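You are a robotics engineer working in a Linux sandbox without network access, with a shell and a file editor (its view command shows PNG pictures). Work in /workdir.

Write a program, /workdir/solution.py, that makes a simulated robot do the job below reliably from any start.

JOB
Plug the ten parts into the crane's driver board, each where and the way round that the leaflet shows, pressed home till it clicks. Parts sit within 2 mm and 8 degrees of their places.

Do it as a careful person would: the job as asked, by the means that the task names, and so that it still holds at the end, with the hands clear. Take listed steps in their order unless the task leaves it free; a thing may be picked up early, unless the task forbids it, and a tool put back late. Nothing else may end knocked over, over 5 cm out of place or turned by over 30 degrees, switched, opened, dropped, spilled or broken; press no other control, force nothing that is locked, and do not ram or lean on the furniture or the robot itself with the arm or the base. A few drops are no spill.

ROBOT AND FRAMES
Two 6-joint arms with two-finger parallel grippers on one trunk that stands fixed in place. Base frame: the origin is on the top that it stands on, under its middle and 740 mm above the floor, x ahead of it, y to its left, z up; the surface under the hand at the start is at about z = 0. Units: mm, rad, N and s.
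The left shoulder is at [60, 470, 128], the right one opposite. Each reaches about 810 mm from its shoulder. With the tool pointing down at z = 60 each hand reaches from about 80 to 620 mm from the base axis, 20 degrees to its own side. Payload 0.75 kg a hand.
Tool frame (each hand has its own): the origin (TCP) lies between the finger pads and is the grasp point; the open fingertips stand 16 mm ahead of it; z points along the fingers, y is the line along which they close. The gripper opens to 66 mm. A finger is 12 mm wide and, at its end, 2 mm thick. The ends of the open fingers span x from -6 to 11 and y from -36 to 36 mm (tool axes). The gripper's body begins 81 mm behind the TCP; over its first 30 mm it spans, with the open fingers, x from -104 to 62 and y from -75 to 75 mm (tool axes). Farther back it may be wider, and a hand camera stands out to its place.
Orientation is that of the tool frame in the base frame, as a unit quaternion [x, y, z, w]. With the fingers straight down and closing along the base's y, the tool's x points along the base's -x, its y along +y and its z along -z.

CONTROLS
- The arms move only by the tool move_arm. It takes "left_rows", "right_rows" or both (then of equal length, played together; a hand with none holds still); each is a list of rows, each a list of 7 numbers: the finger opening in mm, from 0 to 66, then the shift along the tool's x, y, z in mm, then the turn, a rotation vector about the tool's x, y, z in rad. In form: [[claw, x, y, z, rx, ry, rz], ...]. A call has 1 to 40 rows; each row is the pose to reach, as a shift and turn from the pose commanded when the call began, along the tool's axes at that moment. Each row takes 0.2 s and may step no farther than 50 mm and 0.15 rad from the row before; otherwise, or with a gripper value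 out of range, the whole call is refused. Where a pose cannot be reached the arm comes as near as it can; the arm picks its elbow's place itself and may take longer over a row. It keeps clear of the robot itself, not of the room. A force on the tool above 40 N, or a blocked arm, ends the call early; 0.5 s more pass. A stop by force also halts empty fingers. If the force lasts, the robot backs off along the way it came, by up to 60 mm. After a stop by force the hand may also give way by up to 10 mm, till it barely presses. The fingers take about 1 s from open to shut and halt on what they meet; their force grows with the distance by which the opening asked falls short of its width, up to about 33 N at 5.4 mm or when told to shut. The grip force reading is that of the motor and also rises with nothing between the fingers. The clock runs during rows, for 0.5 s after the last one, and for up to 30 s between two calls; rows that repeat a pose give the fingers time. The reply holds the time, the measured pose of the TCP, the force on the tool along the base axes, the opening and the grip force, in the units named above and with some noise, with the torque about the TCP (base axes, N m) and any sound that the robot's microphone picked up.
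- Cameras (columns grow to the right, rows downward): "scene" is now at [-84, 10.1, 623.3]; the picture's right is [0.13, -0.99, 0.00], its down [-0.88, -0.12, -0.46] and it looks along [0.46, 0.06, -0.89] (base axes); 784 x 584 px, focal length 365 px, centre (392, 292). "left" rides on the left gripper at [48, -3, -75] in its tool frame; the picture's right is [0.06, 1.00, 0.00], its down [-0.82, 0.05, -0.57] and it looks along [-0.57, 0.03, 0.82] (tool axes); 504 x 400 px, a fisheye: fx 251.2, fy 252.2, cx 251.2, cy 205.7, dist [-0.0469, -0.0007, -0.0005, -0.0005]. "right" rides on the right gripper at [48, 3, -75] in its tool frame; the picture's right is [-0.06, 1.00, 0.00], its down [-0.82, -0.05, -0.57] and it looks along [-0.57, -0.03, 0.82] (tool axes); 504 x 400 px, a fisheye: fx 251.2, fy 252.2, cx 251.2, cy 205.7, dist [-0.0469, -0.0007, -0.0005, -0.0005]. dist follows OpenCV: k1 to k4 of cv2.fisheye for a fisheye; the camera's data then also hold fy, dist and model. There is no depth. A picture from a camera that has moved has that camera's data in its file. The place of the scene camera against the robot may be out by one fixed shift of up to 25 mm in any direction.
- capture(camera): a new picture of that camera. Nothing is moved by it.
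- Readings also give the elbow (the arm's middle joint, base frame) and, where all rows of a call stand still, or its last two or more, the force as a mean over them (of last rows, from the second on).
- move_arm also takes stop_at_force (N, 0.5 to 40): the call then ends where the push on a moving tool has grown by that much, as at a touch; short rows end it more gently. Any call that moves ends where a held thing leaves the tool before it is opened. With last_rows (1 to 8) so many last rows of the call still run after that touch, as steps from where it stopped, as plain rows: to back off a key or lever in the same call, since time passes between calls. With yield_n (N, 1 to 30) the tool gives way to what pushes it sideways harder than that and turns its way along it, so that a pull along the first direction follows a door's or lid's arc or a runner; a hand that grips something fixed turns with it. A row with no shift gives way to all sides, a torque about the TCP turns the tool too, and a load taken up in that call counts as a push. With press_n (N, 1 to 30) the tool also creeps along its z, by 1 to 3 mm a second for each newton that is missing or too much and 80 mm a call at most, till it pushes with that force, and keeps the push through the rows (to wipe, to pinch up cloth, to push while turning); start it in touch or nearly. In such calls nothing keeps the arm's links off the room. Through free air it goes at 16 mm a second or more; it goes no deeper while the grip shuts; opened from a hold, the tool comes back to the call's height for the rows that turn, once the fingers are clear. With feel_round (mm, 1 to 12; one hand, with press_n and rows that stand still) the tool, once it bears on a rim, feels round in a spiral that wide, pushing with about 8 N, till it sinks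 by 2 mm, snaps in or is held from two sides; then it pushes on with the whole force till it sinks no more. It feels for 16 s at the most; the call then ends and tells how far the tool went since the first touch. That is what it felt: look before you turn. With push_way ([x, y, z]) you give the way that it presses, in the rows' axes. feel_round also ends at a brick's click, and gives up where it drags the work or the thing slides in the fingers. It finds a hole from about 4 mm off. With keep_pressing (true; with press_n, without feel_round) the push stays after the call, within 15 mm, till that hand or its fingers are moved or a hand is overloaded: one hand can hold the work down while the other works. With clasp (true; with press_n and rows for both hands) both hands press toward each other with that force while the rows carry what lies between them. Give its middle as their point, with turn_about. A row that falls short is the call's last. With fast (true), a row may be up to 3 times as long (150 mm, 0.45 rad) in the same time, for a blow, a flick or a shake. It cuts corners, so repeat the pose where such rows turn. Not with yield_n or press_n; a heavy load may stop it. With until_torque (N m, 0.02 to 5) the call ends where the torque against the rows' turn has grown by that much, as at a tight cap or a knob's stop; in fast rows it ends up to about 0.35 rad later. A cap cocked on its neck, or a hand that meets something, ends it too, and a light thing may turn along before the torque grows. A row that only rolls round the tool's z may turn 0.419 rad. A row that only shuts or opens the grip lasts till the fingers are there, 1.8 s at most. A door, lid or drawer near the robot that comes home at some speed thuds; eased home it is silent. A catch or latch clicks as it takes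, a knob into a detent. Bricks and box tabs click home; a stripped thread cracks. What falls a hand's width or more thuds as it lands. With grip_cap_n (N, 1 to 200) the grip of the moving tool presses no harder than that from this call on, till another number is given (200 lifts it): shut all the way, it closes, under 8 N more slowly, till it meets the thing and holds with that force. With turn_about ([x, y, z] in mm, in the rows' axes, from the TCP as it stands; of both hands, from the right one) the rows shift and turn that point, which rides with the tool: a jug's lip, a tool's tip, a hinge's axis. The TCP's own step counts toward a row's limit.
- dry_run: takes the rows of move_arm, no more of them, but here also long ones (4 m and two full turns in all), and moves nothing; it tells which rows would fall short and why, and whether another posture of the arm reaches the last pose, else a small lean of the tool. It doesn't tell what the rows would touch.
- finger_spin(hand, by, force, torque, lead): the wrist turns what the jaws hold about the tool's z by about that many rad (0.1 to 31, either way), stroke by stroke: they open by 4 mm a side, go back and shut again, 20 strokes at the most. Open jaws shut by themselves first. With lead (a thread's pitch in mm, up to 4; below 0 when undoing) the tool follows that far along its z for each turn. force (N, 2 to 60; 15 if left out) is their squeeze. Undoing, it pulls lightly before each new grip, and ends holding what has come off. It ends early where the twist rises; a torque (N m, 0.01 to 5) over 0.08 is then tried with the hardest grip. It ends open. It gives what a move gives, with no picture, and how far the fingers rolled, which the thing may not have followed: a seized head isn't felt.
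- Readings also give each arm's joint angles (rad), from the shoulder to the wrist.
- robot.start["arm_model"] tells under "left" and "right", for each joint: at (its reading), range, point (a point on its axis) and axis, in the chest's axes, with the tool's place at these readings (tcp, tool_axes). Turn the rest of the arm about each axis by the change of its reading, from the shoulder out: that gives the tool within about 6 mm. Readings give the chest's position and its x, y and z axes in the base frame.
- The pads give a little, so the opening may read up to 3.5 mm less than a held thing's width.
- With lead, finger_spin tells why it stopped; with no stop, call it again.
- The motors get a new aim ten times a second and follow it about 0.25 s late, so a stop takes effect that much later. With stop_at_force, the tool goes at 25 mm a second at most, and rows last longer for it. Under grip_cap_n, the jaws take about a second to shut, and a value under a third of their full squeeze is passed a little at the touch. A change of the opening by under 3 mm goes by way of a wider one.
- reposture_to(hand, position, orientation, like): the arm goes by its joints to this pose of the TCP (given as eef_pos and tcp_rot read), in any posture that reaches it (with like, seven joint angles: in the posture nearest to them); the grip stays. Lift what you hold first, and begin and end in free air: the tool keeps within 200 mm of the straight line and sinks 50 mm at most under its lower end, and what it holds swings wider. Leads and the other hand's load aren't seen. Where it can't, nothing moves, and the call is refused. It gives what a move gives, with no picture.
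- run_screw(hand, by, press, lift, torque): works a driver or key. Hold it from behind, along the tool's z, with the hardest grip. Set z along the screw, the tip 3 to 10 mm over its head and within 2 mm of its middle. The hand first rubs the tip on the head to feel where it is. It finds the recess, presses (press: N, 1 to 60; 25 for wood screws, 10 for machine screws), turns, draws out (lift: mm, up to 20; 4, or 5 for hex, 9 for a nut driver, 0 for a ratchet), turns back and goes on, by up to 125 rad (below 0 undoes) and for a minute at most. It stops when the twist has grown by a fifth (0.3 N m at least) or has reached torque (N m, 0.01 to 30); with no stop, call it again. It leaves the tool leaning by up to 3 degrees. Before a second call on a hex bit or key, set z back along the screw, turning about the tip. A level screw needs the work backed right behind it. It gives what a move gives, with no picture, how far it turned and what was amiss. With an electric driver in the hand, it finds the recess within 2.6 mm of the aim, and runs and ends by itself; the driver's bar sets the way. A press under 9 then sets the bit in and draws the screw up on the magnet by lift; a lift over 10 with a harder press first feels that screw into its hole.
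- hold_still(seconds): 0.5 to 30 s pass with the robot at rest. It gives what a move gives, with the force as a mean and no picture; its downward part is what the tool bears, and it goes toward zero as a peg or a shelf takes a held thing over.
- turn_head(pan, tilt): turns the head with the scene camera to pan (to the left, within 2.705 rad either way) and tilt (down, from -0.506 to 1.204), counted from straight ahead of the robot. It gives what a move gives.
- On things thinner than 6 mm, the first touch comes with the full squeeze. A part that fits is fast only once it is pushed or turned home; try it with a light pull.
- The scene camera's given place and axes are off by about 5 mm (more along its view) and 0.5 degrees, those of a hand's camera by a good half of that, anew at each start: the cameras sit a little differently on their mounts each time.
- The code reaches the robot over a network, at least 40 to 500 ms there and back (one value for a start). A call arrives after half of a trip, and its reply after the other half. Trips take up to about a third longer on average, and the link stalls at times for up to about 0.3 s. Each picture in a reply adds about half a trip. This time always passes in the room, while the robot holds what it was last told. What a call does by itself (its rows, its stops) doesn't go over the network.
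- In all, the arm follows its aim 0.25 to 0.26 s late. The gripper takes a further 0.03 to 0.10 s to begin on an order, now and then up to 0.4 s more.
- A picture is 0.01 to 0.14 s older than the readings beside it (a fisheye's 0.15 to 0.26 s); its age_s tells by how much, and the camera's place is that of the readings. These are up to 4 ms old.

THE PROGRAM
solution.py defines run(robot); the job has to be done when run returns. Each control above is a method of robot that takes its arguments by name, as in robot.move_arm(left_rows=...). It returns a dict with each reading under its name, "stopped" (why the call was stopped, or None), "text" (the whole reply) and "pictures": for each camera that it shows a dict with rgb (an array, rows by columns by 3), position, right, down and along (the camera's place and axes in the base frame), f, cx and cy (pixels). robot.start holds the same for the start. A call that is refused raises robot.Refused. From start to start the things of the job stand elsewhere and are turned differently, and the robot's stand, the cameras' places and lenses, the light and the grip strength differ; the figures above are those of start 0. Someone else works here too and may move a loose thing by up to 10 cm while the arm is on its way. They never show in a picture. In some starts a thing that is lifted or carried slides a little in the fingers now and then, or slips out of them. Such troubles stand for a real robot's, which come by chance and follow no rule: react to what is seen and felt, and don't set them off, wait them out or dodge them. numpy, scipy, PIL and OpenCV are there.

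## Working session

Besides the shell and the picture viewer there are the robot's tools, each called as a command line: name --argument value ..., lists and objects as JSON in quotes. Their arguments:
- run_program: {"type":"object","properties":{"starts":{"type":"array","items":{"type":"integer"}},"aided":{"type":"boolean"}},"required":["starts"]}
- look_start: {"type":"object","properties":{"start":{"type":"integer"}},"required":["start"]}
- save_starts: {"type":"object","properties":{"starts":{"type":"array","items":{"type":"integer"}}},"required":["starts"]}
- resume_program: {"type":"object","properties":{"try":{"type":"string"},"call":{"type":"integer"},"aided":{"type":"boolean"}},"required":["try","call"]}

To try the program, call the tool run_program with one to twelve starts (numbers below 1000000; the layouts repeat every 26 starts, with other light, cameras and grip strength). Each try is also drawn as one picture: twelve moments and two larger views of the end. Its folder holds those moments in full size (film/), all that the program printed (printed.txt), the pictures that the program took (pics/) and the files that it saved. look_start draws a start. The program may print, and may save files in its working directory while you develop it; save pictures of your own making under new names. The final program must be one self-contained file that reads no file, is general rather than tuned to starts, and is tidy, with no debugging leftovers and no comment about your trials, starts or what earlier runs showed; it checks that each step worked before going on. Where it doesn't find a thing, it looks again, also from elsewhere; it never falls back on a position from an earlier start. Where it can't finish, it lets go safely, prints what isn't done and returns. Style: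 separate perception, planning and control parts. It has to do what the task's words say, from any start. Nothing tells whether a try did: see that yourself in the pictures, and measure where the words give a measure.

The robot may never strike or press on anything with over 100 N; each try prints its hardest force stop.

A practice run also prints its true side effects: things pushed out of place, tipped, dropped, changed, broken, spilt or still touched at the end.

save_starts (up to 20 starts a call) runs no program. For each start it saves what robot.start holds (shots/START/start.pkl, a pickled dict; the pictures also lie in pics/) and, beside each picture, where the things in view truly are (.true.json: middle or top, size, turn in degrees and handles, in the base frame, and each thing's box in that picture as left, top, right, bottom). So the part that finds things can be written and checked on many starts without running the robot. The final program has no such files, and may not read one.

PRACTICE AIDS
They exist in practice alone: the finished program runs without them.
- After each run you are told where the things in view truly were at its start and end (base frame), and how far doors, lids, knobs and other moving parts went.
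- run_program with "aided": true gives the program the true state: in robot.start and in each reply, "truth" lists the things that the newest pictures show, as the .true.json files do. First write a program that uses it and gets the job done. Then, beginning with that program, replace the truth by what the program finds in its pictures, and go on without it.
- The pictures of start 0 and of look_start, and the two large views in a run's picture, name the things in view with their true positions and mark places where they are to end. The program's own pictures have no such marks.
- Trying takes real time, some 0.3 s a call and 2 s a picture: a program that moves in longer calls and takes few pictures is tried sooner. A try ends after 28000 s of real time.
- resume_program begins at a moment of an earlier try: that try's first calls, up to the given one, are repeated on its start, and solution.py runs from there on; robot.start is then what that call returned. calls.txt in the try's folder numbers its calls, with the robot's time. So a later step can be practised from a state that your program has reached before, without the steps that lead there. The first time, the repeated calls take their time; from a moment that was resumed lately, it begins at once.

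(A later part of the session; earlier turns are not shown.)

```bash
cd /workdir; cat src/00_head.py src/10_shapes.py src/11_board_model.py src/12_arm_model.py src/13_hand_model.py
```

```text
"""Plug the ten parts into the crane's driver board, in the leaflet's order.

The file has five parts:
  geometry     small helpers for poses
  models       the shapes of the parts, the board and the hand, and the arm's kinematics
  perception   finding the board, the parts and the fingers in pictures; calibration
  planning     clearance checks, grasps, and regrasps for parts that lie the wrong way
  control      arm motion, picking, placing, plugging, and the job as a whole
Lengths are in mm and angles in rad. A pose is a 4 x 4 matrix; `a_in_b` maps a's points to b.
"""
import base64
import itertools
import re
import zlib
from dataclasses import dataclass

import cv2
import numpy as np
from scipy.spatial.transform import Rotation

cv2.setNumThreads(1)

# ======================================================================================
# Geometry
# ======================================================================================

DEG = np.pi / 180
EYE = np.eye(3)
X, Y, Z = EYE
HALF_TURN = np.diag([-1.0, -1.0, 1.0, 1.0])


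def rot(vector):
    """The rotation matrix of a rotation vector."""
    return cv2.Rodrigues(np.asarray(vector, float))[0]


def rots(axis, angles):
    """The rotation matrices of an array of angles about one axis."""
    angles, along = np.asarray(angles)[..., None, None], np.outer(axis, axis)
    return along + np.cos(angles) * (EYE - along) + np.sin(angles) * (rot(axis * np.pi / 2) - along)


def rotvec(matrix):
    return Rotation.from_matrix(matrix[:3, :3]).as_rotvec()


def turn_angle(a, b):
    """The angle between the orientations of two poses or rotation matrices."""
    return np.arccos(np.clip((np.sum(a[:3, :3] * b[:3, :3]) - 1) / 2, -1, 1))


def pose(turn=EYE, shift=(0, 0, 0)):
    out = np.eye(4)
    out[:3, :3], out[:3, 3] = turn, shift
    return out


def invert(frame):
    return pose(frame[:3, :3].T, -frame[:3, :3].T @ frame[:3, 3])


def apply(frame, points):
    return np.asarray(points) @ frame[:3, :3].T + frame[:3, 3]


def shifted(frame, shift):
    return pose(frame[:3, :3], frame[:3, 3] + shift)


def turned(frame, turn, about):
    """A pose turned about a point, both given in the outer frame."""
    return pose(turn, about - turn @ about) @ frame


def nudge(step):
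    """The pose of a six-vector: shift, then rotation vector."""
    return pose(rot(step[3:6]), step[:3])


def difference(a, b):
    """The six-vector that takes pose a to pose b, in a's axes."""
    step = invert(a) @ b
    return np.r_[step[:3, 3], rotvec(step)]


def norm(vectors):
    return np.sqrt(np.sum(np.square(vectors), -1))


def unit(vectors):
    return vectors / (norm(vectors)[..., None] + 1e-12)


def swing(a, b):
    """The least rotation that takes direction a to direction b."""
    axis = np.cross(a, b)
    if norm(axis) < 1e-6:
        axis = 1e-9 * np.cross(a, EYE[np.argmin(np.abs(a))])
    return rot(axis / norm(axis) * np.arctan2(norm(axis), a @ b))


def heading(vectors):
    return np.arctan2(vectors[..., 1], vectors[..., 0])


def wrap(angle):
    return (angle + np.pi) % (2 * np.pi) - np.pi


def box_corners(low, high):
    return np.array(list(itertools.product(*zip(low, high))), float)


def box_distance(points, low, high):
    """Signed distance from points to an axis-aligned box."""
    beyond = np.maximum(low - points, points - high)
    return norm(np.maximum(beyond, 0)) + np.minimum(beyond.max(-1), 0)


def peak_offset(before, at, after):
    """Where between its neighbours a sampled maximum lies."""
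    return np.clip(0.5 * (before - after) / np.minimum(before - 2 * at + after, -1e-9), -1, 1)


def hidden_by(points, eye, lows, highs):
    """Which points have one of the axis-aligned boxes between them and the eye."""
    rate = 1 / (eye - points + 1e-9).T[:, None]
    first = (np.transpose(lows)[..., None] - points.T[:, None]) * rate
    second = (np.transpose(highs)[..., None] - points.T[:, None]) * rate
    enter = np.maximum(np.minimum(first, second).max(0), 0)
    leave = np.minimum(np.maximum(first, second).min(0), 1)
    return np.any(enter < leave, 0)


# ======================================================================================
# Models
# ======================================================================================

# ---- The parts (z up from the tips of the pins, x and y as the board's when plugged in) ----

AIR, BODY, RIBS, DARK, METAL, PINS, TAB = range(7)  # how a piece looks; BODY is the part's own colour


class Piece:
    """A box or an upright cylinder. One with no thickness is a mark on another's face."""

    def __init__(self, look, size, heights, at=(0, 0), round_=False):
        self.look = look
        self.low = np.r_[np.subtract(at, np.divide(size, 2)), heights[0]]
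        self.high = np.r_[np.add(at, np.divide(size, 2)), heights[1]]
        self.round = round_
        self.flat = bool(np.any(self.low == self.high))
        self.facing = None
        if round_:
            angles = np.linspace(0, 2 * np.pi, 12 if size[0] < 8 else 36, endpoint=False)
            ring = np.c_[np.cos(angles), np.sin(angles)]
        else:
            ring = np.array([(1, 1), (-1, 1), (-1, -1), (1, -1)])
        self.ring = at + ring * size / 2
        self.corners = np.array([(*xy, z) for z in heights for xy in self.ring])

    def edges(self):
        """Each edge as its ends, and for both faces at it their normal and their extent."""
        bottom, top = np.split(self.corners, 2)
        rise = top[0] - bottom[0]
        for i in range(len(top)):
            side, before = top[i] - top[i - 1], top[i - 1] - top[i - 2]
            out = unit(np.cross(side, Z))
            inward = -out * (self.high - self.low)
            yield top[i - 1], top[i], Z, out, inward, -rise, False
            if rise[2] > 0:
                yield bottom[i - 1], bottom[i], -Z, out, inward, rise, False
                yield bottom[i - 1], top[i - 1], unit(np.cross(before, Z)), out, -before, side, self.round


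class Shape:
    """A part's pieces, with points along their edges for fitting it to pictures."""

    def __init__(self, pieces, spacing=1.2):
        self.pieces = pieces
        self.solids = [p for p in pieces if not p.flat]
        self.corners = np.concatenate([p.corners for p in self.solids])
        self.low, self.high = self.corners.min(0), self.corners.max(0)
        self.centre = (self.low + self.high) / 2
        self.radius = norm(self.corners - self.centre).max()
        self.levels = sorted({p.low[2] for p in self.solids})
        rows = []
        for index, piece in enumerate(pieces):
            if piece.flat:
                piece.facing = (piece.low == piece.high) * np.sign(piece.low - self.centre)
            for a, b, *faces, smooth in piece.edges() if piece.look != PINS else ():
                if piece.flat:
                    faces = [piece.facing, 0 * Z, 0 * Z, 0 * Z]
                count = int(round(norm(b - a) / spacing + 0.3 * piece.round))
                for share in (np.arange(count) + 0.5) / max(count, 1):
                    rows.append(np.r_[a + share * (b - a), unit(b - a), np.ravel(faces), smooth, index])
        rows = np.array(rows)
        rows = rows[np.unique(rows[:, :3].round(3), axis=0, return_index=True)[1]]
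        self.points, self.along = rows[:, :3], rows[:, 3:6]
        self.normals, self.extents = rows[:, 6:12].reshape(-1, 2, 3), rows[:, 12:18].reshape(-1, 2, 3)
        self.smooth, self.owner = rows[:, 18] > 0, rows[:, 19].astype(int)
        boxes = [p for p in self.solids if p.look != PINS and not p.round]
        self.blocks = (np.reshape([p.low + 0.02 for p in boxes], (-1, 3)),
                       np.reshape([p.high - 0.02 for p in boxes], (-1, 3)))

    def visible_edges(self, eye):
        """The edge points seen from the eye, and which of their two faces are."""
        front = np.einsum("nfk,nk->nf", self.normals, eye - self.points) > 0
        index = np.flatnonzero(front.any(1) & ~(self.smooth & front.all(1)))
        index = index[~hidden_by(self.points[index], eye, *self.blocks)]
        return index, front[index]

    def far_to_near(self, eye):
        level = np.searchsorted(self.levels, eye[2]) - 1
        solids = sorted(self.solids, reverse=True, key=lambda p: (
            abs(self.levels.index(p.low[2]) - level), np.hypot(*(p.low + p.high - 2 * eye)[:2])))
        return solids + [p for p in self.pieces if p.flat and p.facing @ (eye - p.low) > 0]


def module_pieces(size, pin_row, *on_top):
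    length, offset = pin_row
    return [Piece(PINS, (length, 1), (0, 6.2), (0, -offset)), Piece(PINS, (length, 1), (0, 6.2), (0, offset)),
            Piece(DARK, np.subtract(size, 1), (6.2, 11.8)), Piece(BODY, size, (11.8, 14)), *on_top]


def plug_pieces(poles):
    pieces = [Piece(BODY, (5.08 * poles - 0.2, 9.7), (0, 5.8)), Piece(BODY, (5.08 * poles + 2.7, 13.7), (5.8, 20.7))]
    for x in 5.08 * (np.arange(poles) - (poles - 1) / 2):
        pieces.append(Piece(METAL, (3.5, 3.5), (21.3, 21.3), (x, 0), round_=True))
        pieces += [Piece(DARK, (3.4, 0), (9.8, 14.2), (x, y)) for y in (-7, 7)]
    return pieces


@dataclass(eq=False)
class Kind:
    """A sort of part."""
    name: str
    shape: Shape
    tint: tuple  # of its body, see tint()
    turns: int  # in how many ways round it looks and fits the same
    ups: tuple  # its axes that may point up when it lies about
    girth: tuple  # its widths along x and y where it is gripped
    waist: float  # the height at which it is gripped

    def middle(self, part):
        return apply(part, self.shape.centre)

    def bottom(self, part):
        return apply(part, self.shape.corners)[:, 2].min()

    def block(self, part):
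        return part, self.shape.low, self.shape.high

    def lying(self, up, yaw, place):
        """Its pose when it lies with that axis up on a point of the floor."""
        part = pose(rot(Z * yaw) @ swing(up, Z), place) @ pose(shift=-self.shape.centre)
        return shifted(part, Z * (place[2] - self.bottom(part)))

    def alike(self, part):
        """The poses that cannot be told from this one."""
        return [part @ pose(rot(Z * 2 * np.pi * turn / self.turns)) for turn in range(self.turns)]


ANY_SIDE = (Z, -Z, X, -X, Y, -Y)
PROCESSOR = Kind("processor module", Shape(module_pieces(
    (44, 20), (38, 7.62), Piece(METAL, (7.5, 7.6), (14, 18.2), (-18.7, 0)),
    Piece(DARK, (9, 9), (14, 15.2), (2.5, 0)), Piece(METAL, (4.1, 4.1), (14, 15.7), (15, 0)))),
    (-0.3, -0.45), 1, ANY_SIDE, (44, 20), 10.8)
AMPLIFIER = Kind("amplifier module", Shape(module_pieces(
    (22, 17), (18, 6.35), Piece(METAL, (12, 12.1), (14, 23.3), (-3, 0)),
    Piece(METAL, (4.8, 5.6), (14, 17.5), (7.5, 0)))),
    (0.72, 0.0), 1, ANY_SIDE, (22, 17), 10.8)
DISPLAY = Kind("display module", Shape(module_pieces(
    (38, 26), (20, 10.16), Piece(DARK, (33.8, 15.8), (14, 16.5), (0, -3)),
    Piece(TAB, (16.1, 5), (14, 16.5), (0, 9.5)))),
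    (0.35, -0.62), 1, ANY_SIDE, (38, 26), 10.8)
FUSE = Kind("flat fuse", Shape([
    Piece(METAL, (5.1, 0.7), (0, 5.9), (-4.9, 0)), Piece(METAL, (5.1, 0.7), (0, 5.9), (4.9, 0)),
    Piece(BODY, (18.6, 4.7), (5.9, 18.9))]),
    (0.2, 0.65), 2, (Y, -Z, X), (19, 5), 12.6)
SHORT_PLUG = Kind("short terminal plug", Shape(plug_pieces(2)),
                  (-0.62, 0.5), 2, (Z, -Z, X, Y), (13.2, 14), 13.5)
LONG_PLUG = Kind("long terminal plug", Shape(plug_pieces(5)),
                 (-0.62, 0.5), 2, (Z, -Z, X, Y), (28.4, 14), 13.5)
RELAY = Kind("plug-in relay", Shape([
    Piece(PINS, (1, 20), (0, 6), (-4, 0)), Piece(PINS, (1, 20), (0, 6), (4, 0)),
    Piece(BODY, (13.7, 27.6), (6, 27.9))]),
    (0.5, 0.33), 2, (Z, -Z, X, Y), (14, 28), 18.0)
KNOB = Kind("speed knob", Shape([
    Piece(RIBS, (18.6, 18.6), (0, 10), round_=True), Piece(BODY, (17.7, 17.7), (10, 15.8), round_=True),
    Piece(DARK, (6.6, 6.6), (0, 0), round_=True)]),
    (0.02, -0.02), 12, (Z, -Z, X), (19, 19), 8.0)
KINDS = (PROCESSOR, AMPLIFIER, DISPLAY, FUSE, SHORT_PLUG, LONG_PLUG, RELAY, KNOB)


# ---- The board (x along its print, z up from the printed face) -------------------------

BOARD_TOP = 19.0  # over the table
BOARD_HALF = np.array([95.0, 60.0])
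PLATE = (np.array([-110.0, -75.0, -BOARD_TOP]), np.array([110.0, 75.0, -10.0]))
PRINT_SCALE = 4  # pixels per mm
PRINTED_WORDS = (  # one bit per pixel, deflated
    "eNrtnb9uG7kWxg+XF+EWC3PLLQxzH2HLFIa4j3IfwaULYTiCCpV6BD9KKKhwue3tQq2KlKGRIjRC8eyhNrb+BQvM7MxF"
    "ivMzUlCOPw0PPx6SMwMSgGEYhmEYhmEYhmEYhmEYhmEYhmEYhmEYhmEYhmEYhmEY5rshy6KwBShg2+HVBS7oB2GL3oUx"
    "5Nc4R/SICdMIwcFtFojRIY4jvylQMLniMJ/+RuYB5F1AIGWbDZbT31CLy1b/S3kTXUuRseQfPLt69DLog51k/fopYCeD"
    "6WKjpcAXiWd/KLEVSfujcgGPM+xkMFKluKwRqYHDmamoV6hw/D/bZ9xg7Na2mDUZ84+22DPrUG2sPIiJrLzDiB2Dj0lh"
    "cI+h0WdWcR7MLB538GAxNt3kFSaJ0W6Tk2cXRrVRm6MaNSIabG1HZ2IWu2QC4sOZvCkg41GNLCQKo/Ed5XGWbhX12/dn"
    "1iEtkY/kjZ9SVXXsGHvM0ytJ9V5cODOCK8cebuQWVUfjoynXEqJCefaHgrKQKcethCLiI3aKDvnt75hTcji7LrKSxhP5"
    "FUU/D5fvQOFxjtMhywHlbXscMJFkKjCgPJnwONKZujgl7qHU39hQu+4rt+Tid9itaf+xQwewR3nuhlysqfcNNOZX4x/3"
    "ojdQ3bvolpL/aZyPIE87KTXtbCh5cBFEhNEwpP3bePLCA8MwzHfPZFC132/Oym7AVCja/5r2tOyGHCTC3em0NtzZIReZ"
    "d3f6ZHi8iyYP2ZDxdEC2NPMdUJ7k0tmywww5Iidaj56W9YC3P2gifXM+sR5QXhXQ5+UB5WkWrdrT8pDyAr30J+UwpDyk"
    "KE6Mn6MecoJ0fytOnDm91WFA+WsNJzdrbrUeMulcSX+yZLlSjzigvKL16HGw34jPOKR14O7sNuITDtm2cNGPBA/ZDMMw"
    "DMMwDMMw/18kwtfHPZKWfCYonO2Xfna//vt7Veii6nsHTaHHDBO4l/VRls0aV5jfCu9SfSTqinqAu/rCQNtX/gkRbDsR"
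    "a0xgUeEGsdBiudQnc64+SJ5iMX0faCnMWJ+S29lmL7/AiIhton8Kk8UtholD3fclFonZYTTRhIQA5sM6gdPoMy6DTMUs"
    "njHeWFCh9JTPV3aedNJxSvI6CKqCxNA4GWWyerbbJWNaGW0/eZFBr7Kin4lrQUXIYGYUFQdJJv3om9LopRex702oXGte"
    "H3da4+uLOw60z9laaESW22AboxcBUt+bUA3I1EhyO7VfK9DbP1XIEwqIEUV8SZbU1xka1VPegqjvwPjqwQguGZzvitba"
    "6xZhR186X68oWMuezjQtVPlosRq/PnNeYVEfF0H5/dtDC/8Uar/qKU9BddgiXXU1/v6Jc/26dZTBeos4Dy66orHnLTQV"
    "qDN56pjvUvW22ZLxKQ/5RG4J5h2uoo2WulhPeRkpItT79TLX93PUc+27rQtTkVTUDxioU5Dxn1Nf4/9g6strj+tSu47Y"
    "kfEXwVA/SoKMv4pTlXQr0rRnznT6jw0ll88bpFYWbSmgZ1FHcj80eh3SRGZyZep7397ih9DY+ZfoyHziuVCgfVZJPWew"
    "y02YkP8pgFPVs9tq/BTMA+yieSTrIBpch4lIglIyNUrUum0E5okMfXNmjOoRJvd6TQOLo4wfgqZc4fYZ/149ekufauh7"
    "c5c8Jzz85xfh9xdMXexX2V7v359C/4tYeV2Hmd6vHZjX6zK5vr9n49dUfXiTQfZM9wzDMAzDMAzDMAzDMAzDMAzDMAzD"
    "MAzDMAzDMAzDMAzDMAzDMAzDMAzDMAzDMAzD/HtUCyKNJ2/qPh6y67aurp7a8/vFx1MA/b9DUbZgipzjuut+I7jBrb+/"
    "/HgBGsPbl6Lw1wbnHzB03RCkbtcTbi8//uAVpsn1i3y4qfucYDAdr96lqYs3l/KfgvITe/VSTvphlrBuZ9NR/seJzZen"
    "SbmnKIN+t3wpNxrb7Ap03VFjAjemXO7yYWMSUR6OnrJL9NZi23VHDQN6WaS/tOEU6uFfL99r6gZLDzbBfVf5ekrPRZVV"
    "acD5w/kumppVv18g3HaT1y2FYHZRZVF3m4ru1eZ0DVF9XKHvuP++CgI/h8veTnEx3r7aXJJt5OdgYse9XkQUdPGX+884"
    "9DoctqsSyRbxJcrUdYum8nOB3HxDPqqgDkcDJYMiJShd91ByOIVvnADkKBhR7l7lpwp9bn5zXY1vcEL/Lj62iKssDtW6"
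    "lVvMFl3XE2wUXp0c93QwesQ4fU0XN2JTdybDtmPOrwlZXsqrbJJN129eyxDr7mrYdjQ+WPjmaRJvz8PwsylCYvvTWOOV"
    "THWPLoZhGOZ7Yz9GjHG27X70Sm5T9BOOdHgcTdsQlzvMI8ovMuI48rLKz7PFcYIvqvwKzWCnAF7McetM6P1YbVvPtk3u"
    "I460lKYZG80KP+XxrPMxmycso8nPio4jOhNGNP5+9bVFHMn4gH+CqRv8jpQxradJrR1N/is/AcMwDMMwDDMkfwGZSmby")
WORD_PATCHES = [(62, 28), (74, 28), (-76, 26), (-41, 26), (26, 18), (-6, 18), (-76, 4), (-63, 4),
                (-49, 4), (-36, 4), (-22, 4), (-8, 4), (17, -44), (27, -44), (-60, -44),
                (-12, -44), (48, -52)]
PRINTED_DOTS = [
    (15.39, 53.87), (38.84, 52.27), (-27.20, 49.92), (11.01, 48.49), (39.97, 48.22),
    (7.55, 32.83), (-51.81, 25.21), (-56.47, 24.70), (5.08, 20.08), (-77.78, 19.46),
    (-40.18, 17.80), (-85.37, 16.14), (-13.70, 14.65), (12.06, 12.18), (-29.60, 9.57),
    (28.65, 8.43), (-53.85, -3.72), (20.18, -6.76), (-31.15, -10.21), (-29.81, -17.83),
    (42.37, -21.97), (-28.58, -30.27), (-33.08, -31.63)]


@dataclass(eq=False)
class Socket:
    """A place on the board. The socket is a block of that size, with its mouth on top."""
    label: str
    kind: Kind
    at: tuple
    size: tuple
    mouth: float = 7.0
    depth: float = 6.0

    def seat(self, lift=0.0):
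        """The pose on the board of a part that is home, or so far above."""
        return pose(shift=(*self.at, self.mouth - self.depth + lift))

    def block(self):
        half = np.divide(self.size, 2)
        return pose(shift=(*self.at, 0)), np.r_[-half, 0], np.r_[half, self.mouth]


SOCKETS = (  # in the leaflet's order
    Socket("CPU", PROCESSOR, (-60, -28), (42.4, 20.4)),
    Socket("SLEW", AMPLIFIER, (-12, -28), (22, 18)),
    Socket("HOIST", AMPLIFIER, (22, -28), (22, 18)),
    Socket("display", DISPLAY, (66, 0), (24.4, 25.6)),
    Socket("FUSE", FUSE, (-42, 42), (20, 7.5)),
    Socket("5 V", SHORT_PLUG, (-76, 42), (14.2, 14.2)),
    Socket("SERVOS", LONG_PLUG, (68, 44), (29.4, 14.2)),
    Socket("K1", RELAY, (-6, 36), (13.2, 24.4)),
    Socket("K2", RELAY, (26, 36), (13.2, 24.4)),
    Socket("SPEED", KNOB, (68, -42), (6, 6), 16.5, 9.5))


# ---- Other things on the table ---------------------------------------------------------

MAT_HALF, MAT_TOP = np.array([115.0, 110.0]), 6.0
LEAFLET_LEAN = 33 * DEG
WOOD_CHROMA = np.array([0.205, 0.34])  # see chroma()
ROBOT_BLOCKS = [(pose(rot(Z * turn), (x, y, 0)), np.array([-long, -short, 0]), np.array([long, short, height]))
                for x, y, long, short, height in ((0, 0, 30, 18, 700), (0, 0, 52, 32, 10),
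                                                  (60, 470, 125, 80, 30), (60, -470, 125, 80, 30),
                                                  (60, 470, 75, 50, 160), (60, -470, 75, 50, 160))
                for turn in (0, np.pi / 2)]


# ---- The arm -------------------------------------------------------------------------

TOOL_DOWN = np.diag([-1.0, 1.0, -1.0])


class Kinematics:
    """A six-joint arm with a ball wrist. Its roll joints count anticlockwise on both arms."""

    def __init__(self, start, side):
        model = {key: np.array(value) for key, value in start["arm_model"][side].items()}
        used = [0, 1, 3, 4, 5, 6]
        shoulder, elbow, wrist = model["point"][[1, 3, 5]]
        self.shoulder = shoulder + start["chest position"]
        self.upper, self.fore = norm(elbow - shoulder), norm(wrist - elbow)
        self.hand = norm(model["tcp"] - wrist)
        self.crank = np.arcsin((elbow - shoulder) @ np.cross(model["axis"][1], Z) / self.upper)
        self.crank -= model["at"][1]
        self.low, self.high = model["range"][used].T + np.array([[0.08], [-0.08]])
        self.low[2], self.low[4] = self.crank + 0.42, 0.3  # keep off the two singular postures

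    def links(self, q):
        """Elbow, wrist and tool pose at the joint angles q."""
        turn = rot(Z * q[0])
        lean = q[1] + self.crank
        elbow = self.shoulder + turn @ [self.upper * np.sin(lean), 0, self.upper * np.cos(lean)]
        turn = turn @ rot(Y * (q[1] + q[2]))
        wrist = elbow + turn[:, 2] * self.fore
        turn = turn @ rot(Z * q[3]) @ rot(Y * q[4]) @ rot(Z * q[5])
        return elbow, wrist, pose(turn, wrist + turn[:, 2] * self.hand)

    def forward(self, q):
        return self.links(q)[2]

    def inverse(self, tools):
        """Joint angles with the elbow up, for one pose or many; straight where a pose is too far."""
        wrist = tools[..., :3, 3] - self.hand * tools[..., :3, 2] - self.shoulder
        cosine = (norm(wrist) ** 2 - self.upper ** 2 - self.fore ** 2) / (2 * self.upper * self.fore)
        bend = np.arccos(np.clip(cosine, -1, 1))
        lean = np.arctan2(norm(wrist[..., :2]), wrist[..., 2])
        lean -= np.arctan2(self.fore * np.sin(bend), self.upper + self.fore * np.cos(bend))
        rest = rots(-Y, lean + bend) @ rots(-Z, heading(wrist)) @ tools[..., :3, :3]
        return np.stack([heading(wrist), lean - self.crank, bend + self.crank, heading(rest[..., 2]),
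                         np.arccos(np.clip(rest[..., 2, 2], -1, 1)), heading(rest[..., 2, :] * [-1, 1, 1])], -1)

    def leeway(self, q):
        """How far the joint that is nearest to a limit is from it."""
        return np.minimum(q - self.low, self.high - q).min(-1)


# ---- The hand (in the tool's frame) ----------------------------------------------------

FINGER_TIP = np.array([3.0, 0.0, 15.8])  # midway between the ends of the fingers
FINGER_CUTS = np.array([  # z; least and most x; inner and outer y, beyond half the opening
    (-81, -36, 30, 7.5, 30), (-55, -30, 29, 7, 29.5), (-42, -24.3, 21, 5.8, 27),
    (-30, -19.7, 18.3, 4.6, 22), (15.8, -2.2, 8.2, 0, 1.5)])
HAND_BLOCKS = (((36, -12, -95), (62, 12, -68)), ((-40, -75, -115), (40, 75, -81)),
               ((-104, -35, -130), (-40, 35, -83)), ((-50, -45, -235), (50, 45, -115)))
FINGER_HALF = 5.2  # half the width of a finger's end
WIDE_OPEN, RELEASE = 66.0, 7.0  # the full opening, and how far the fingers open on the board


def finger_sections(opening, levels):
    """The corners of both fingers' sections at those z (2 x levels x 4 x 3)."""
    back, front, inner, outer = (np.interp(levels, FINGER_CUTS[:, 0], cut) for cut in FINGER_CUTS.T[1:])
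    one = np.array([(x, y + opening / 2, levels) for x in (back, front) for y in (inner, outer)])
    return one.transpose(2, 0, 1) * np.reshape([(1, 1, 1), (1, -1, 1)], (2, 1, 1, 3))


def box_surface(low, high, spacing):
    grid = np.array(list(itertools.product(*(
        np.linspace(a, b, int(np.ceil((b - a) / spacing)) + 1) for a, b in zip(low, high)))))
    return grid[box_distance(grid, np.array(low), np.array(high)) > -1e-6]


HAND_BODY = np.concatenate([box_surface(low, high, 22) for low, high in HAND_BLOCKS])


def hand_points(opening, load=None):
    """Points on the surface of the hand and its load, and the room that each should be left."""
    corners = finger_sections(opening, FINGER_TIP[2] - np.r_[0:24:4, 24:96:9])
    fingers = np.concatenate([corners, (corners[:, :, :2] + corners[:, :, 2:]) / 2], 2).reshape(-1, 3)
    points = np.concatenate([fingers, HAND_BODY] + ([] if load is None else [load]))
    return points, np.interp(norm(points - FINGER_TIP), (20, 110, 200), (0.5, 7, 15))


OPEN_HAND = hand_points(WIDE_OPEN)
```

```bash
cd /workdir; cat src/20_picture.py src/21_table.py src/22_board.py src/23_calibration.py
```

```text
# ======================================================================================
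# Perception
# ======================================================================================

def chroma(rgb):
    """The logarithms of red over green and of green over blue."""
    return -np.diff(np.log(np.asarray(rgb, np.float32) + 4))


class Picture:
    """One picture with its lens. `pose` is the best known pose of the camera."""

    def __init__(self, data, gains=1.0):
        self.rgb = np.rint(data["rgb"] * gains).astype(np.uint8)
        self.burnt = data["rgb"][..., 0] > 247
        self.focal = np.array([data["f"], data.get("fy", data["f"])])
        self.centre = np.array([data["cx"], data["cy"]])
        self.bend = np.r_[np.array(data["dist"])[::-1], 1] if data.get("model") == "fisheye" else None
        axes = np.array([data["right"], data["down"], data["along"]]).T
        self.read_pose = pose(rot(rotvec(axes)), data["position"])
        self.pose = self.read_pose
        self.hidden = np.zeros(self.rgb.shape[:2], np.uint8)  # where the own fingers are

    def pixels(self, points):
        """Where points in the camera's frame show."""
        if self.bend is None:
            return points[..., :2] / np.maximum(points[..., 2:], 1e-3) * self.focal + self.centre
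        off_axis = norm(points[..., :2]) + 1e-9
        angle = np.arctan2(off_axis, points[..., 2])
        scale = angle * np.polyval(self.bend, np.minimum(angle, 1.5) ** 2) / off_axis
        return points[..., :2] * scale[..., None] * self.focal + self.centre

    def rays(self, pixels):
        """The directions of pixels in the camera's frame."""
        flat = (np.asarray(pixels, float) - self.centre) / self.focal
        radius = norm(flat)
        angle = np.arctan(radius)
        if self.bend is not None:
            for _ in range(7):
                angle = radius / np.polyval(self.bend, angle ** 2)
        return np.concatenate([unit(flat) * np.sin(angle)[..., None], np.cos(angle)[..., None]], -1)

    def on_level(self, pixels, height):
        """Where the rays of pixels meet the level plane at that height."""
        rays = self.rays(pixels) @ self.pose[:3, :3].T
        return self.pose[:3, 3] + rays * (height - self.pose[2, 3]) / np.minimum(rays[..., 2:], -1e-3)

    def shows(self, pixels, border=2):
        """Which pixels lie inside the picture's frame and circle, and clear of the fingers."""
        size = np.array(self.rgb.shape[1::-1])
        inside = np.all((pixels > border) & (pixels < size - 1 - border), -1)
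        if self.bend is not None:
            inside &= norm((pixels - self.centre) / self.focal) < 0.97
        at = np.clip(np.rint(pixels), 0, size - 1).astype(int)
        return inside & (self.hidden[at[..., 1], at[..., 0]] == 0)

    def motion(self, thing_in_camera, points):
        """Pixels of a thing's points, and how they move with a nudge of the thing (n x 2 x 6)."""
        seen = apply(thing_in_camera, points)
        pixels = self.pixels(seen)
        slide = (self.pixels(seen[:, None] + 0.01 * thing_in_camera[:3, :3].T) - pixels[:, None]) * 100
        slide = slide.transpose(0, 2, 1)
        return pixels, np.concatenate([slide, np.cross(points[:, None], slide)], 2)


def sample(image, pixels, how=cv2.INTER_LINEAR):
    """Image values at an (n x m x 2) array of pixels."""
    return cv2.remap(image, pixels.astype(np.float32), None, how, borderMode=cv2.BORDER_REPLICATE)


def white_balance(data):
    """The gains that take a camera's colour cast out, going by the wood that it shows."""
    picture = Picture(data)
    table = np.stack(np.meshgrid(np.arange(70, 640, 5), np.arange(-420, 260, 5), [0]), -1)[:, :, 0]
    pixels = picture.pixels(apply(invert(picture.pose), table))
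    rgb = sample(cv2.blur(picture.rgb, (3, 3)), pixels)[picture.shows(pixels)]
    casts = chroma(rgb[(rgb.max(1) < 248) & (rgb[:, 1] > 70)]) - WOOD_CHROMA
    casts = casts[norm(casts) < 0.25]
    cast = np.zeros(2)
    if len(casts) > 300:
        cast = np.median(casts[casts[:, 1] > np.percentile(casts[:, 1], 85) - 0.15], axis=0)
    gains = np.exp([-cast[0], 0, cast[1]])
    return gains / gains.max()


# ---- The table as a whole --------------------------------------------------------------

def tint(rgb):
    """Red less green and green less blue, as shares of the brightness."""
    rgb = np.asarray(rgb, np.float32)
    return -np.diff(rgb) / (rgb.max(-1, keepdims=True) + 8)


def ramp(values, zero, one):
    return np.clip((values - zero) / (one - zero), 0, 1)


def disc(diameter):
    return cv2.getStructuringElement(cv2.MORPH_ELLIPSE, (int(diameter) | 1,) * 2)


def opened(mask, diameter):
    return cv2.morphologyEx(mask.astype(np.uint8), cv2.MORPH_OPEN, disc(diameter)) > 0


def grown(mask, diameter):
    return cv2.dilate(mask.astype(np.uint8), disc(diameter)) > 0


def patches(mask, least=1):
    """The connected patches of a mask with at least so many cells, the largest first."""
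    _, labels, stats, _ = cv2.connectedComponentsWithStats(mask.astype(np.uint8))
    sizes = stats[1:, cv2.CC_STAT_AREA]
    return (labels == label + 1 for label in np.argsort(-sizes) if sizes[label] >= least)


class TableView:
    """A picture flattened onto the table: what is wood, what is mat, and what lies on them."""

    CELL = 2.0
    HUES = {  # per kind: the middle and half width of its hue in degrees, least saturation, area
        PROCESSOR: (220, 22, 0.2, 650), AMPLIFIER: (0, 16, 0.3, 170), DISPLAY: (282, 28, 0.17, 400),
        FUSE: (53, 11, 0.15, 250), SHORT_PLUG: (120, 42, 0.18, 250), LONG_PLUG: (120, 42, 0.18, 400),
        RELAY: (24, 11, 0.5, 700)}

    def __init__(self, picture, low=(-30, -560), high=(730, 560), height=8.0):
        xs, ys = (np.arange(a, b, self.CELL) for a, b in zip(low, high))
        self.picture = picture
        self.places = np.stack(np.broadcast_arrays(xs[:, None], ys[None], height), -1)
        pixels = picture.pixels(apply(invert(picture.pose), self.places))
        self.seen = picture.shows(pixels)
        self.rgb = sample(cv2.GaussianBlur(picture.rgb, (0, 0), 0.6), pixels)
        self.hue, self.saturation, value = cv2.split(cv2.cvtColor(self.rgb.astype(np.float32), cv2.COLOR_RGB2HSV))
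        self.chroma = chroma(self.rgb)
        red, yellow = np.moveaxis(self.chroma, 2, 0)
        burnt = sample(picture.burnt.astype(np.float32), pixels) > 0.2
        wooden = self.seen & (np.abs(yellow - 0.38) < 0.22) & (red < 0.4) & ((red > 0.08) | burnt)
        self.light = value / (np.median(value[wooden]) if wooden.mean() > 0.05 else np.percentile(value, 75) + 1)
        self.wood = wooden & (self.light > 0.45)
        self.pale = self.seen & (np.abs(yellow - 0.04) < 0.12) & (np.abs(red - 0.15) < 0.25) & (self.light > 0.72)
        self.pink = self.seen & (np.abs(yellow - 0.04) < 0.12) & (np.abs(red - 0.27) < 0.12) & (self.light > 0.55)
        self.bulky = opened(~self.wood & ~self.pink & ~(self.pale & burnt), 50 / self.CELL)
        around = cv2.medianBlur(self.rgb, 35)
        unlike_around = ramp(norm(self.chroma - chroma(around)), 0.04, 0.12)
        unlike_table = ramp(box_distance(self.chroma, np.array([0.2, 0.0]), np.array([0.28, 0.42])), 0.07, 0.14)
        self.odd = np.maximum(unlike_around * unlike_table, ramp(value / (around.max(2) + 1.0), 0.65, 0.5))
        self.odd *= self.seen & ~grown(self.bulky, 3)

    def covered_by(self, block, margin=0.0):
        frame, low, high = block
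        return box_distance(apply(invert(frame), self.places)[..., :2], low[:2], high[:2]) < margin

    def changed_since(self, earlier):
        """How much each cell has changed since an earlier picture of the same camera."""
        pixels = self.picture.pixels(apply(invert(self.picture.pose), self.places))
        before = sample(cv2.GaussianBlur(earlier.rgb, (0, 0), 0.6), pixels).astype(np.float32)
        before *= np.median((self.rgb[self.wood] + 1.0) / (before[self.wood] + 1), axis=0)
        return ramp(norm(self.rgb - before), 18, 40) * self.seen

    def _area(self, share, spread):
        """The square mm of a map's cells round each cell."""
        return cv2.GaussianBlur(share.astype(np.float32), (0, 0), spread / self.CELL) * 2 * np.pi * spread ** 2

    def _coloured(self, kind):
        hue, half, least, _ = self.HUES[kind]
        return (ramp(np.abs((self.hue - hue + 180) % 360 - 180), half + 3, half - 3)
                * ramp(self.saturation, least, least + 0.12))

    def likeness(self, kind, odd):
        """For each cell how much it looks like the middle of such a part, from 0 to about 1."""
        def compact(share, full):
            spread = 0.35 * np.sqrt(full) + 2
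            return np.tanh(2.5 * (self._area(odd * share, spread) - self._area(odd * share, 2.5 * spread) / 4) / full)

        def rivals(*kinds):
            return self._area(odd * sum(map(self._coloured, kinds)), 11) / 120

        dark = ramp(self.light, 0.6, 0.45) * ramp(self.saturation, 0.6, 0.45)
        if kind is KNOB:
            grey = ramp(self.saturation, 0.2, 0.12) * ramp(self.light, 0.35, 0.5) * ramp(self.light, 1.25, 1.0)
            return compact(grey, 400) - rivals(PROCESSOR, AMPLIFIER, DISPLAY) - self._area(self.light < 0.35, 14) / 300
        likeness = compact(self._coloured(kind), self.HUES[kind][3])
        if kind in (SHORT_PLUG, LONG_PLUG):
            size = cv2.dilate(self._area(odd * self._coloured(kind), 18), disc(15))
            likeness *= 1 - 0.5 * (ramp(size, 200, 500) if kind is SHORT_PLUG else ramp(size, 500, 200))
        elif kind is AMPLIFIER:  # from below it is dark
            likeness = np.maximum(likeness, 0.6 * compact(dark, 350)) - rivals(DISPLAY, PROCESSOR, LONG_PLUG)
            likeness -= np.maximum(rivals(RELAY) - 0.5, 0) / 2
        elif kind is FUSE:  # the display has a yellow tab
            likeness -= rivals(DISPLAY)
        return likeness

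    def sightings(self, kind, odd, least=0.15):
        """Places where such a part may lie, with their likeness, the likeliest first."""
        likeness = self.likeness(kind, odd)
        peaks = (likeness >= cv2.dilate(likeness, disc(24 / self.CELL))) & (likeness > least)
        return sorted(zip(self.places[peaks], likeness[peaks]), key=lambda sighting: -sighting[1])

    def _box_round(self, mask, height, inset=0.0):
        centre, size, angle = cv2.minAreaRect(self.places[mask][:, :2].astype(np.float32))
        half = np.maximum(np.divide(size, 2) - inset, 2)
        return pose(rot(Z * angle * DEG), (*centre, 0)), np.r_[-half, 0], np.r_[half, height]

    def small_things(self, odd):
        """Boxes round the small things that stand out."""
        return [self._box_round(patch, 26, 2) for patch in patches(opened(odd > 0.6, 3), 110 / self.CELL ** 2)]

    def heap(self):
        """Boxes for the blue cloth, which is highest in its middle."""
        blue = opened((np.abs(self.hue - 208) < 22) & (self.saturation > 0.25), 22 / self.CELL)
        cloth = next(patches(blue, 5000 / self.CELL ** 2), blue & False)
        inside = cv2.distanceTransform(cloth.astype(np.uint8), cv2.DIST_L2, 3) * self.CELL
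        some = np.s_[::12, ::12]
        return cloth, [(pose(shift=(*place[:2], 0)), np.array([-12, -12, 0]), np.array([12, 12, min(1.6 * depth, 90)]))
                       for place, depth in zip(self.places[some].reshape(-1, 3), inside[some].ravel()) if depth > 12]

    def mat(self):
        """The pose of the pink mat's top, or None."""
        for mask in (self.pink | self.pale, self.pink):
            for patch in patches(opened(mask, 16 / self.CELL), 2 * MAT_HALF.prod() / self.CELL ** 2):
                frame, _, half = self._box_round(patch, 0)
                if np.abs(half[:2] - MAT_HALF).max() < 16:
                    return frame @ pose(rot(Z * 90 * DEG * (half[1] > half[0])), Z * MAT_TOP)
        return None

    def leaflet(self, elsewhere):
        """The cells that the leaflet hides, and the leaflet as a slab that leans back from its foot."""
        paper = grown(opened(self.pale & ~self.pink & ~elsewhere, 8 / self.CELL), 3)
        patch = next(patches(paper & (self.places[..., 0] > 380) & (self.places[..., 0] < 660)), paper)
        columns = np.flatnonzero(patch.any(0))
        foot = self.places[patch.argmax(0)[columns], columns, :2]
        if len(foot) < 100:
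            return patch & False, []
        votes = []
        for yaw in np.arange(-15, 15.1, 0.5) * DEG:
            ahead, aside = (foot @ rot(Z * yaw)[:2, :2]).T
            on_line = np.abs(ahead - np.median(ahead)) < 3
            votes.append((on_line.sum(), yaw, np.median(ahead), aside[on_line].min(initial=0), aside[on_line].max(initial=0)))
        _, yaw, ahead, right, left = max(votes)
        frame = pose(rot(Z * yaw)) @ pose(shift=(ahead + 4, 0, 0))
        ahead, aside, _ = np.moveaxis(apply(invert(frame), self.places), 2, 0)
        spread = 1 + np.maximum(ahead, 0) / 900
        hidden = (ahead > -8) & (aside > right * spread - 8) & (aside < left * spread + 8)
        return hidden, [(frame @ pose(rot(Y * LEAFLET_LEAN)), np.array([0, right, 0]), np.array([40, left, 330]))]


# ---- The board -----------------------------------------------------------------------

class BoardFinder:
    """Measures the board's pose in a picture by its white print."""

    MARGIN = 30  # mm round the board in flattened views

    def __init__(self):
        width, height = (2 * BOARD_HALF * PRINT_SCALE + 1).astype(int)
        bits = np.unpackbits(np.frombuffer(zlib.decompress(base64.b64decode(PRINTED_WORDS)), np.uint8))
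        ink = np.pad(bits[:width * height].reshape(height, width), self.MARGIN * PRINT_SCALE)
        ink = ink.astype(np.float32)
        rows, columns = np.indices(ink.shape)
        for column, row in self._cell(np.array(PRINTED_DOTS)):
            ink += 0.8 * np.clip(PRINT_SCALE + 0.5 - np.hypot(columns - column, rows - row), 0, 1)
        self.ink = cv2.GaussianBlur(ink, (0, 0), 1.8)
        self.marks = ([(np.array(at, float), (7, 3.5)) for at in WORD_PATCHES]
                      + [(np.array(at), (2.5, 2.5)) for at in PRINTED_DOTS])

    def _cell(self, points):
        return (points * [1, -1] + BOARD_HALF + self.MARGIN) * PRINT_SCALE

    @staticmethod
    def _flatten(picture, grey, board_in_camera, centre, half, scale=PRINT_SCALE):
        """The bright strokes of a piece of the board, as seen from straight above."""
        xs, ys = (np.arange(-round(h * scale), round(h * scale) + 1) / scale for h in half)
        grid = np.stack(np.broadcast_arrays(centre[0] + xs[None], centre[1] - ys[:, None], 0), -1)
        flat = sample(grey, picture.pixels(apply(board_in_camera, grid)), cv2.INTER_CUBIC)
        return cv2.morphologyEx(flat, cv2.MORPH_TOPHAT, np.ones((int(5 * scale) | 1,) * 2, np.uint8))

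    def _match(self, picture, grey, board_in_camera, marks, reach, least):
        """Board points, their pixels and their match scores."""
        found = []
        for at, half in marks:
            size = tuple(2 * round(h * PRINT_SCALE) + 1 for h in half)
            template = cv2.getRectSubPix(self.ink, size, tuple(self._cell(at)))
            flat = self._flatten(picture, grey, board_in_camera, at, np.add(half, reach))
            scores = cv2.matchTemplate(flat, template, cv2.TM_CCOEFF_NORMED)
            _, best, _, (i, j) = cv2.minMaxLoc(scores)
            if best > least and flat.max() > 12 and 0 < min(i, j) and max(i, j) < len(scores) - 1:
                cell = np.array([i + peak_offset(*scores[j, i - 1:i + 2]),
                                 j + peak_offset(*scores[j - 1:j + 2, i])])
                seen = at + (cell - len(scores) // 2) * [1, -1] / PRINT_SCALE
                found.append([*at, 0, *picture.pixels(apply(board_in_camera, [*seen, 0])), best])
        found = np.reshape(found, (-1, 6))
        return found[:, :3], found[:, 3:5], found[:, 5]

    def search(self, picture, board_in_camera):
        """A rough pose near the guess, within the margin and some degrees, and its score."""
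        grey = picture.rgb.min(2).astype(np.float32)
        edge = self.MARGIN * PRINT_SCALE
        template = cv2.GaussianBlur(self.ink, (0, 0), 5)[edge:-edge:PRINT_SCALE, edge:-edge:PRINT_SCALE]
        best = (-1, board_in_camera)
        for turn, depth in itertools.product(np.arange(-9, 10, 3) * DEG, (0.94, 1, 1.06)):
            guess = pose(board_in_camera[:3, :3] @ rot(Z * turn), board_in_camera[:3, 3] * depth)
            flat = self._flatten(picture, grey, guess, (0, 0), BOARD_HALF + self.MARGIN, 1)
            scores = cv2.matchTemplate(cv2.GaussianBlur(flat, (0, 0), 1), template, cv2.TM_CCOEFF_NORMED)
            _, score, _, (i, j) = cv2.minMaxLoc(scores)
            if score > best[0]:
                best = (score, guess @ pose(shift=(i - self.MARGIN, self.MARGIN - j, 0)))
        return best[1], best[0]

    def measure(self, picture, guess, doubt=(5, 3 * DEG), blocks=(), reach=6):
        """The board's pose in the camera, with the points and pixels that bear it out, or None.

        `doubt` tells how far the camera may be from the guess, `blocks` are boxes (pose on the
        board, low corner, high corner) that may hide the print.
        """
        grey = picture.rgb.min(2).astype(np.float32)
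        trust = np.repeat(0.15 / np.array(doubt), 3)
        board_in_camera = guess
        corners = np.array([[[*(at + np.multiply(half, side)), 0] for side in
                             ((-1, -1), (-1, 1), (1, -1), (1, 1), (0, 0))] for at, half in self.marks])
        for radius, least in ((reach, 0.62), (1.5, 0.7), (1, 0.75)):
            clear = picture.shows(picture.pixels(apply(board_in_camera, corners)), 0)
            for frame, low, high in blocks:
                clear &= ~hidden_by(apply(invert(frame), corners.reshape(-1, 3)),
                                    invert(board_in_camera @ frame)[:3, 3], [low], [high]).reshape(-1, 5)
            marks = [mark for mark, free in zip(self.marks, clear.all(1))
                     if free and (radius < 3.5 or mark[1][0] > 3)]
            points, pixels, scores = self._match(picture, grey, board_in_camera, marks, radius, least)
            if len(points) < 3:
                return None
            for spread in np.geomspace(2 * radius, 0.25 * radius, 7):
                shown, motion = picture.motion(board_in_camera, points)
                miss = norm(pixels - shown)
                weight = np.repeat((scores - 0.5) * 2.5 / np.hypot(1, miss / spread), 2)
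                camera = invert(board_in_camera)
                lever = np.block([[EYE, np.cross(EYE, camera[:3, 3]).T], [0 * EYE, EYE]])
                back = lever @ difference(board_in_camera, guess)
                step = np.linalg.lstsq(np.r_[motion.reshape(-1, 6) * weight[:, None], lever * trust[:, None]],
                                       np.r_[(pixels - shown).ravel() * weight, back * trust], rcond=None)[0]
                board_in_camera = board_in_camera @ nudge(step)
        good = miss < 0.5
        if good.sum() < max(4, 0.6 * len(good)):
            return None
        return board_in_camera, points[good], pixels[good]


def rough_board(picture):
    """The board's pose from the largest green patch, up to a half turn, or None."""
    red, green, blue = cv2.GaussianBlur(picture.rgb, (0, 0), 1).astype(float).transpose(2, 0, 1)
    mask = ((green > 1.35 * red + 5) & (green > 1.05 * blue)).astype(np.uint8)
    mask = cv2.morphologyEx(mask, cv2.MORPH_CLOSE, np.ones((3, 3), np.uint8))
    outlines = cv2.findContours(mask, cv2.RETR_EXTERNAL, cv2.CHAIN_APPROX_NONE)[0]
    for outline in sorted(outlines, key=cv2.contourArea, reverse=True)[:3]:
        points = picture.on_level(outline[:, 0], BOARD_TOP)[:, :2].astype(np.float32)
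        centre, size, angle = cv2.minAreaRect(points)
        if np.allclose(sorted(size, reverse=True), 2 * BOARD_HALF, atol=22):
            return pose(rot(Z * (angle + 90 * (size[1] > size[0])) * DEG), [*centre, BOARD_TOP])
    return None


# ---- Calibration -----------------------------------------------------------------------

class Calibration:
    """The true poses of a hand and its camera, from readings that are a little off.

    The errors are the six joint zeros, the seat of the arm, the mount of the camera, and where
    on the table the board was taken to lie. They are fitted to views of the board.
    """

    def __init__(self, kinematics, read_mount):
        self.kinematics, self.read_mount = kinematics, read_mount
        self.reset(np.eye(4), False)

    def reset(self, board, board_is_known):
        seat, lie = ((8, 8, 2.5, 0.008, 0.008, 0.01), (0.01, 0.01, 1e-5)) if board_is_known else (
            (5, 5, 2.5, 0.008, 0.008, 0.006), (15, 15, 0.03))
        self.doubt = np.r_[[0.008] * 3, [0.04] * 3, seat, 4, 4, 7, [0.018] * 3, lie]
        self.first_board, self.views = board, []
        self._take(np.zeros(len(self.doubt)))

    def _take(self, errors):
        """Adopts errors, given as multiples of their doubts."""
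        self.errors = errors
        self.zeros, seat, mount, lie = np.split(errors * self.doubt, [6, 12, 18])
        shoulder = pose(shift=self.kinematics.shoulder)
        self.seat = shoulder @ nudge(seat) @ invert(shoulder)
        self.mount = self.read_mount @ nudge(mount)
        self.board = self.first_board @ pose(rot(Z * lie[2]), (*lie[:2], 0))

    def tool(self, q):
        return self.seat @ self.kinematics.forward(q + self.zeros)

    def joints(self, tool):
        return self.kinematics.inverse(invert(self.seat) @ tool) - self.zeros

    def lever(self, q):
        """How far the fingers' ends sink for each rad that the shoulder turns."""
        reach = apply(self.tool(q), FINGER_TIP) - self.kinematics.shoulder
        return max(reach @ [np.cos(q[0]), np.sin(q[0]), 0], 100)

    def joints_of(self, picture):
        return self.kinematics.inverse(picture.read_pose @ invert(self.read_mount))

    def _rates(self, function):
        """A function of the errors, and how it changes with them."""
        errors, changed = self.errors, []
        for step in np.eye(len(errors)):
            self._take(errors + 1e-3 * step)
            changed.append(function())
        self._take(errors)
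        value = function()
        return value, np.moveaxis(changed - value, 0, -1) * 1e3

    def _misses(self):
        return np.concatenate([
            picture.pixels(apply(invert(self.tool(q) @ self.mount) @ self.board, points)) - pixels
            for q, picture, points, pixels in self.views]).ravel()

    def add_view(self, picture, points, pixels):
        """Fits the errors anew with a view of these board points. Gives the misfit in pixels."""
        self.views.append((self.joints_of(picture), picture, points, pixels))
        for _ in range(3):
            miss, rates = self._rates(self._misses)
            self._take(self.errors - np.linalg.lstsq(
                np.r_[rates * 2, np.eye(len(self.errors))], np.r_[miss * 2, self.errors], rcond=None)[0])
        return np.sqrt(np.mean(self._misses() ** 2))

    def most_telling(self, postures, count):
        """The indices of those postures whose views together tell most about the errors."""
        def seen():
            return [invert(self.tool(q) @ self.mount) @ self.board for q in postures]
        before = seen()
        rates = self._rates(lambda: np.array([difference(a, b) for a, b in zip(before, seen())]))[1]
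        blur = np.array([norm(frame[:3, 3]) / 200 for frame in before]) ** 2
        rates /= blur[:, None, None] * np.repeat([0.3, 0.003], 3)[:, None]
        gains, known, chosen = rates.transpose(0, 2, 1) @ rates, np.eye(len(self.errors)), []
        for _ in range(min(count, len(postures))):
            chosen.append(np.argmax(np.linalg.slogdet(known + gains)[1]))
            known, gains[chosen[-1]] = known + gains[chosen[-1]], 0
        return chosen


def finger_mask(picture, mount, opening):
    """Where the own fingers are in a picture from the hand."""
    mask = np.zeros(picture.rgb.shape[:2], np.uint8)
    for finger in picture.pixels(apply(invert(mount), finger_sections(opening, np.linspace(15.8, -81, 14)))):
        for near, far in zip(finger, finger[1:]):
            cv2.fillConvexPoly(mask, cv2.convexHull(np.rint(np.r_[near, far]).astype(np.int32)), 1)
    return cv2.dilate(mask, np.ones((3, 3), np.uint8))
```

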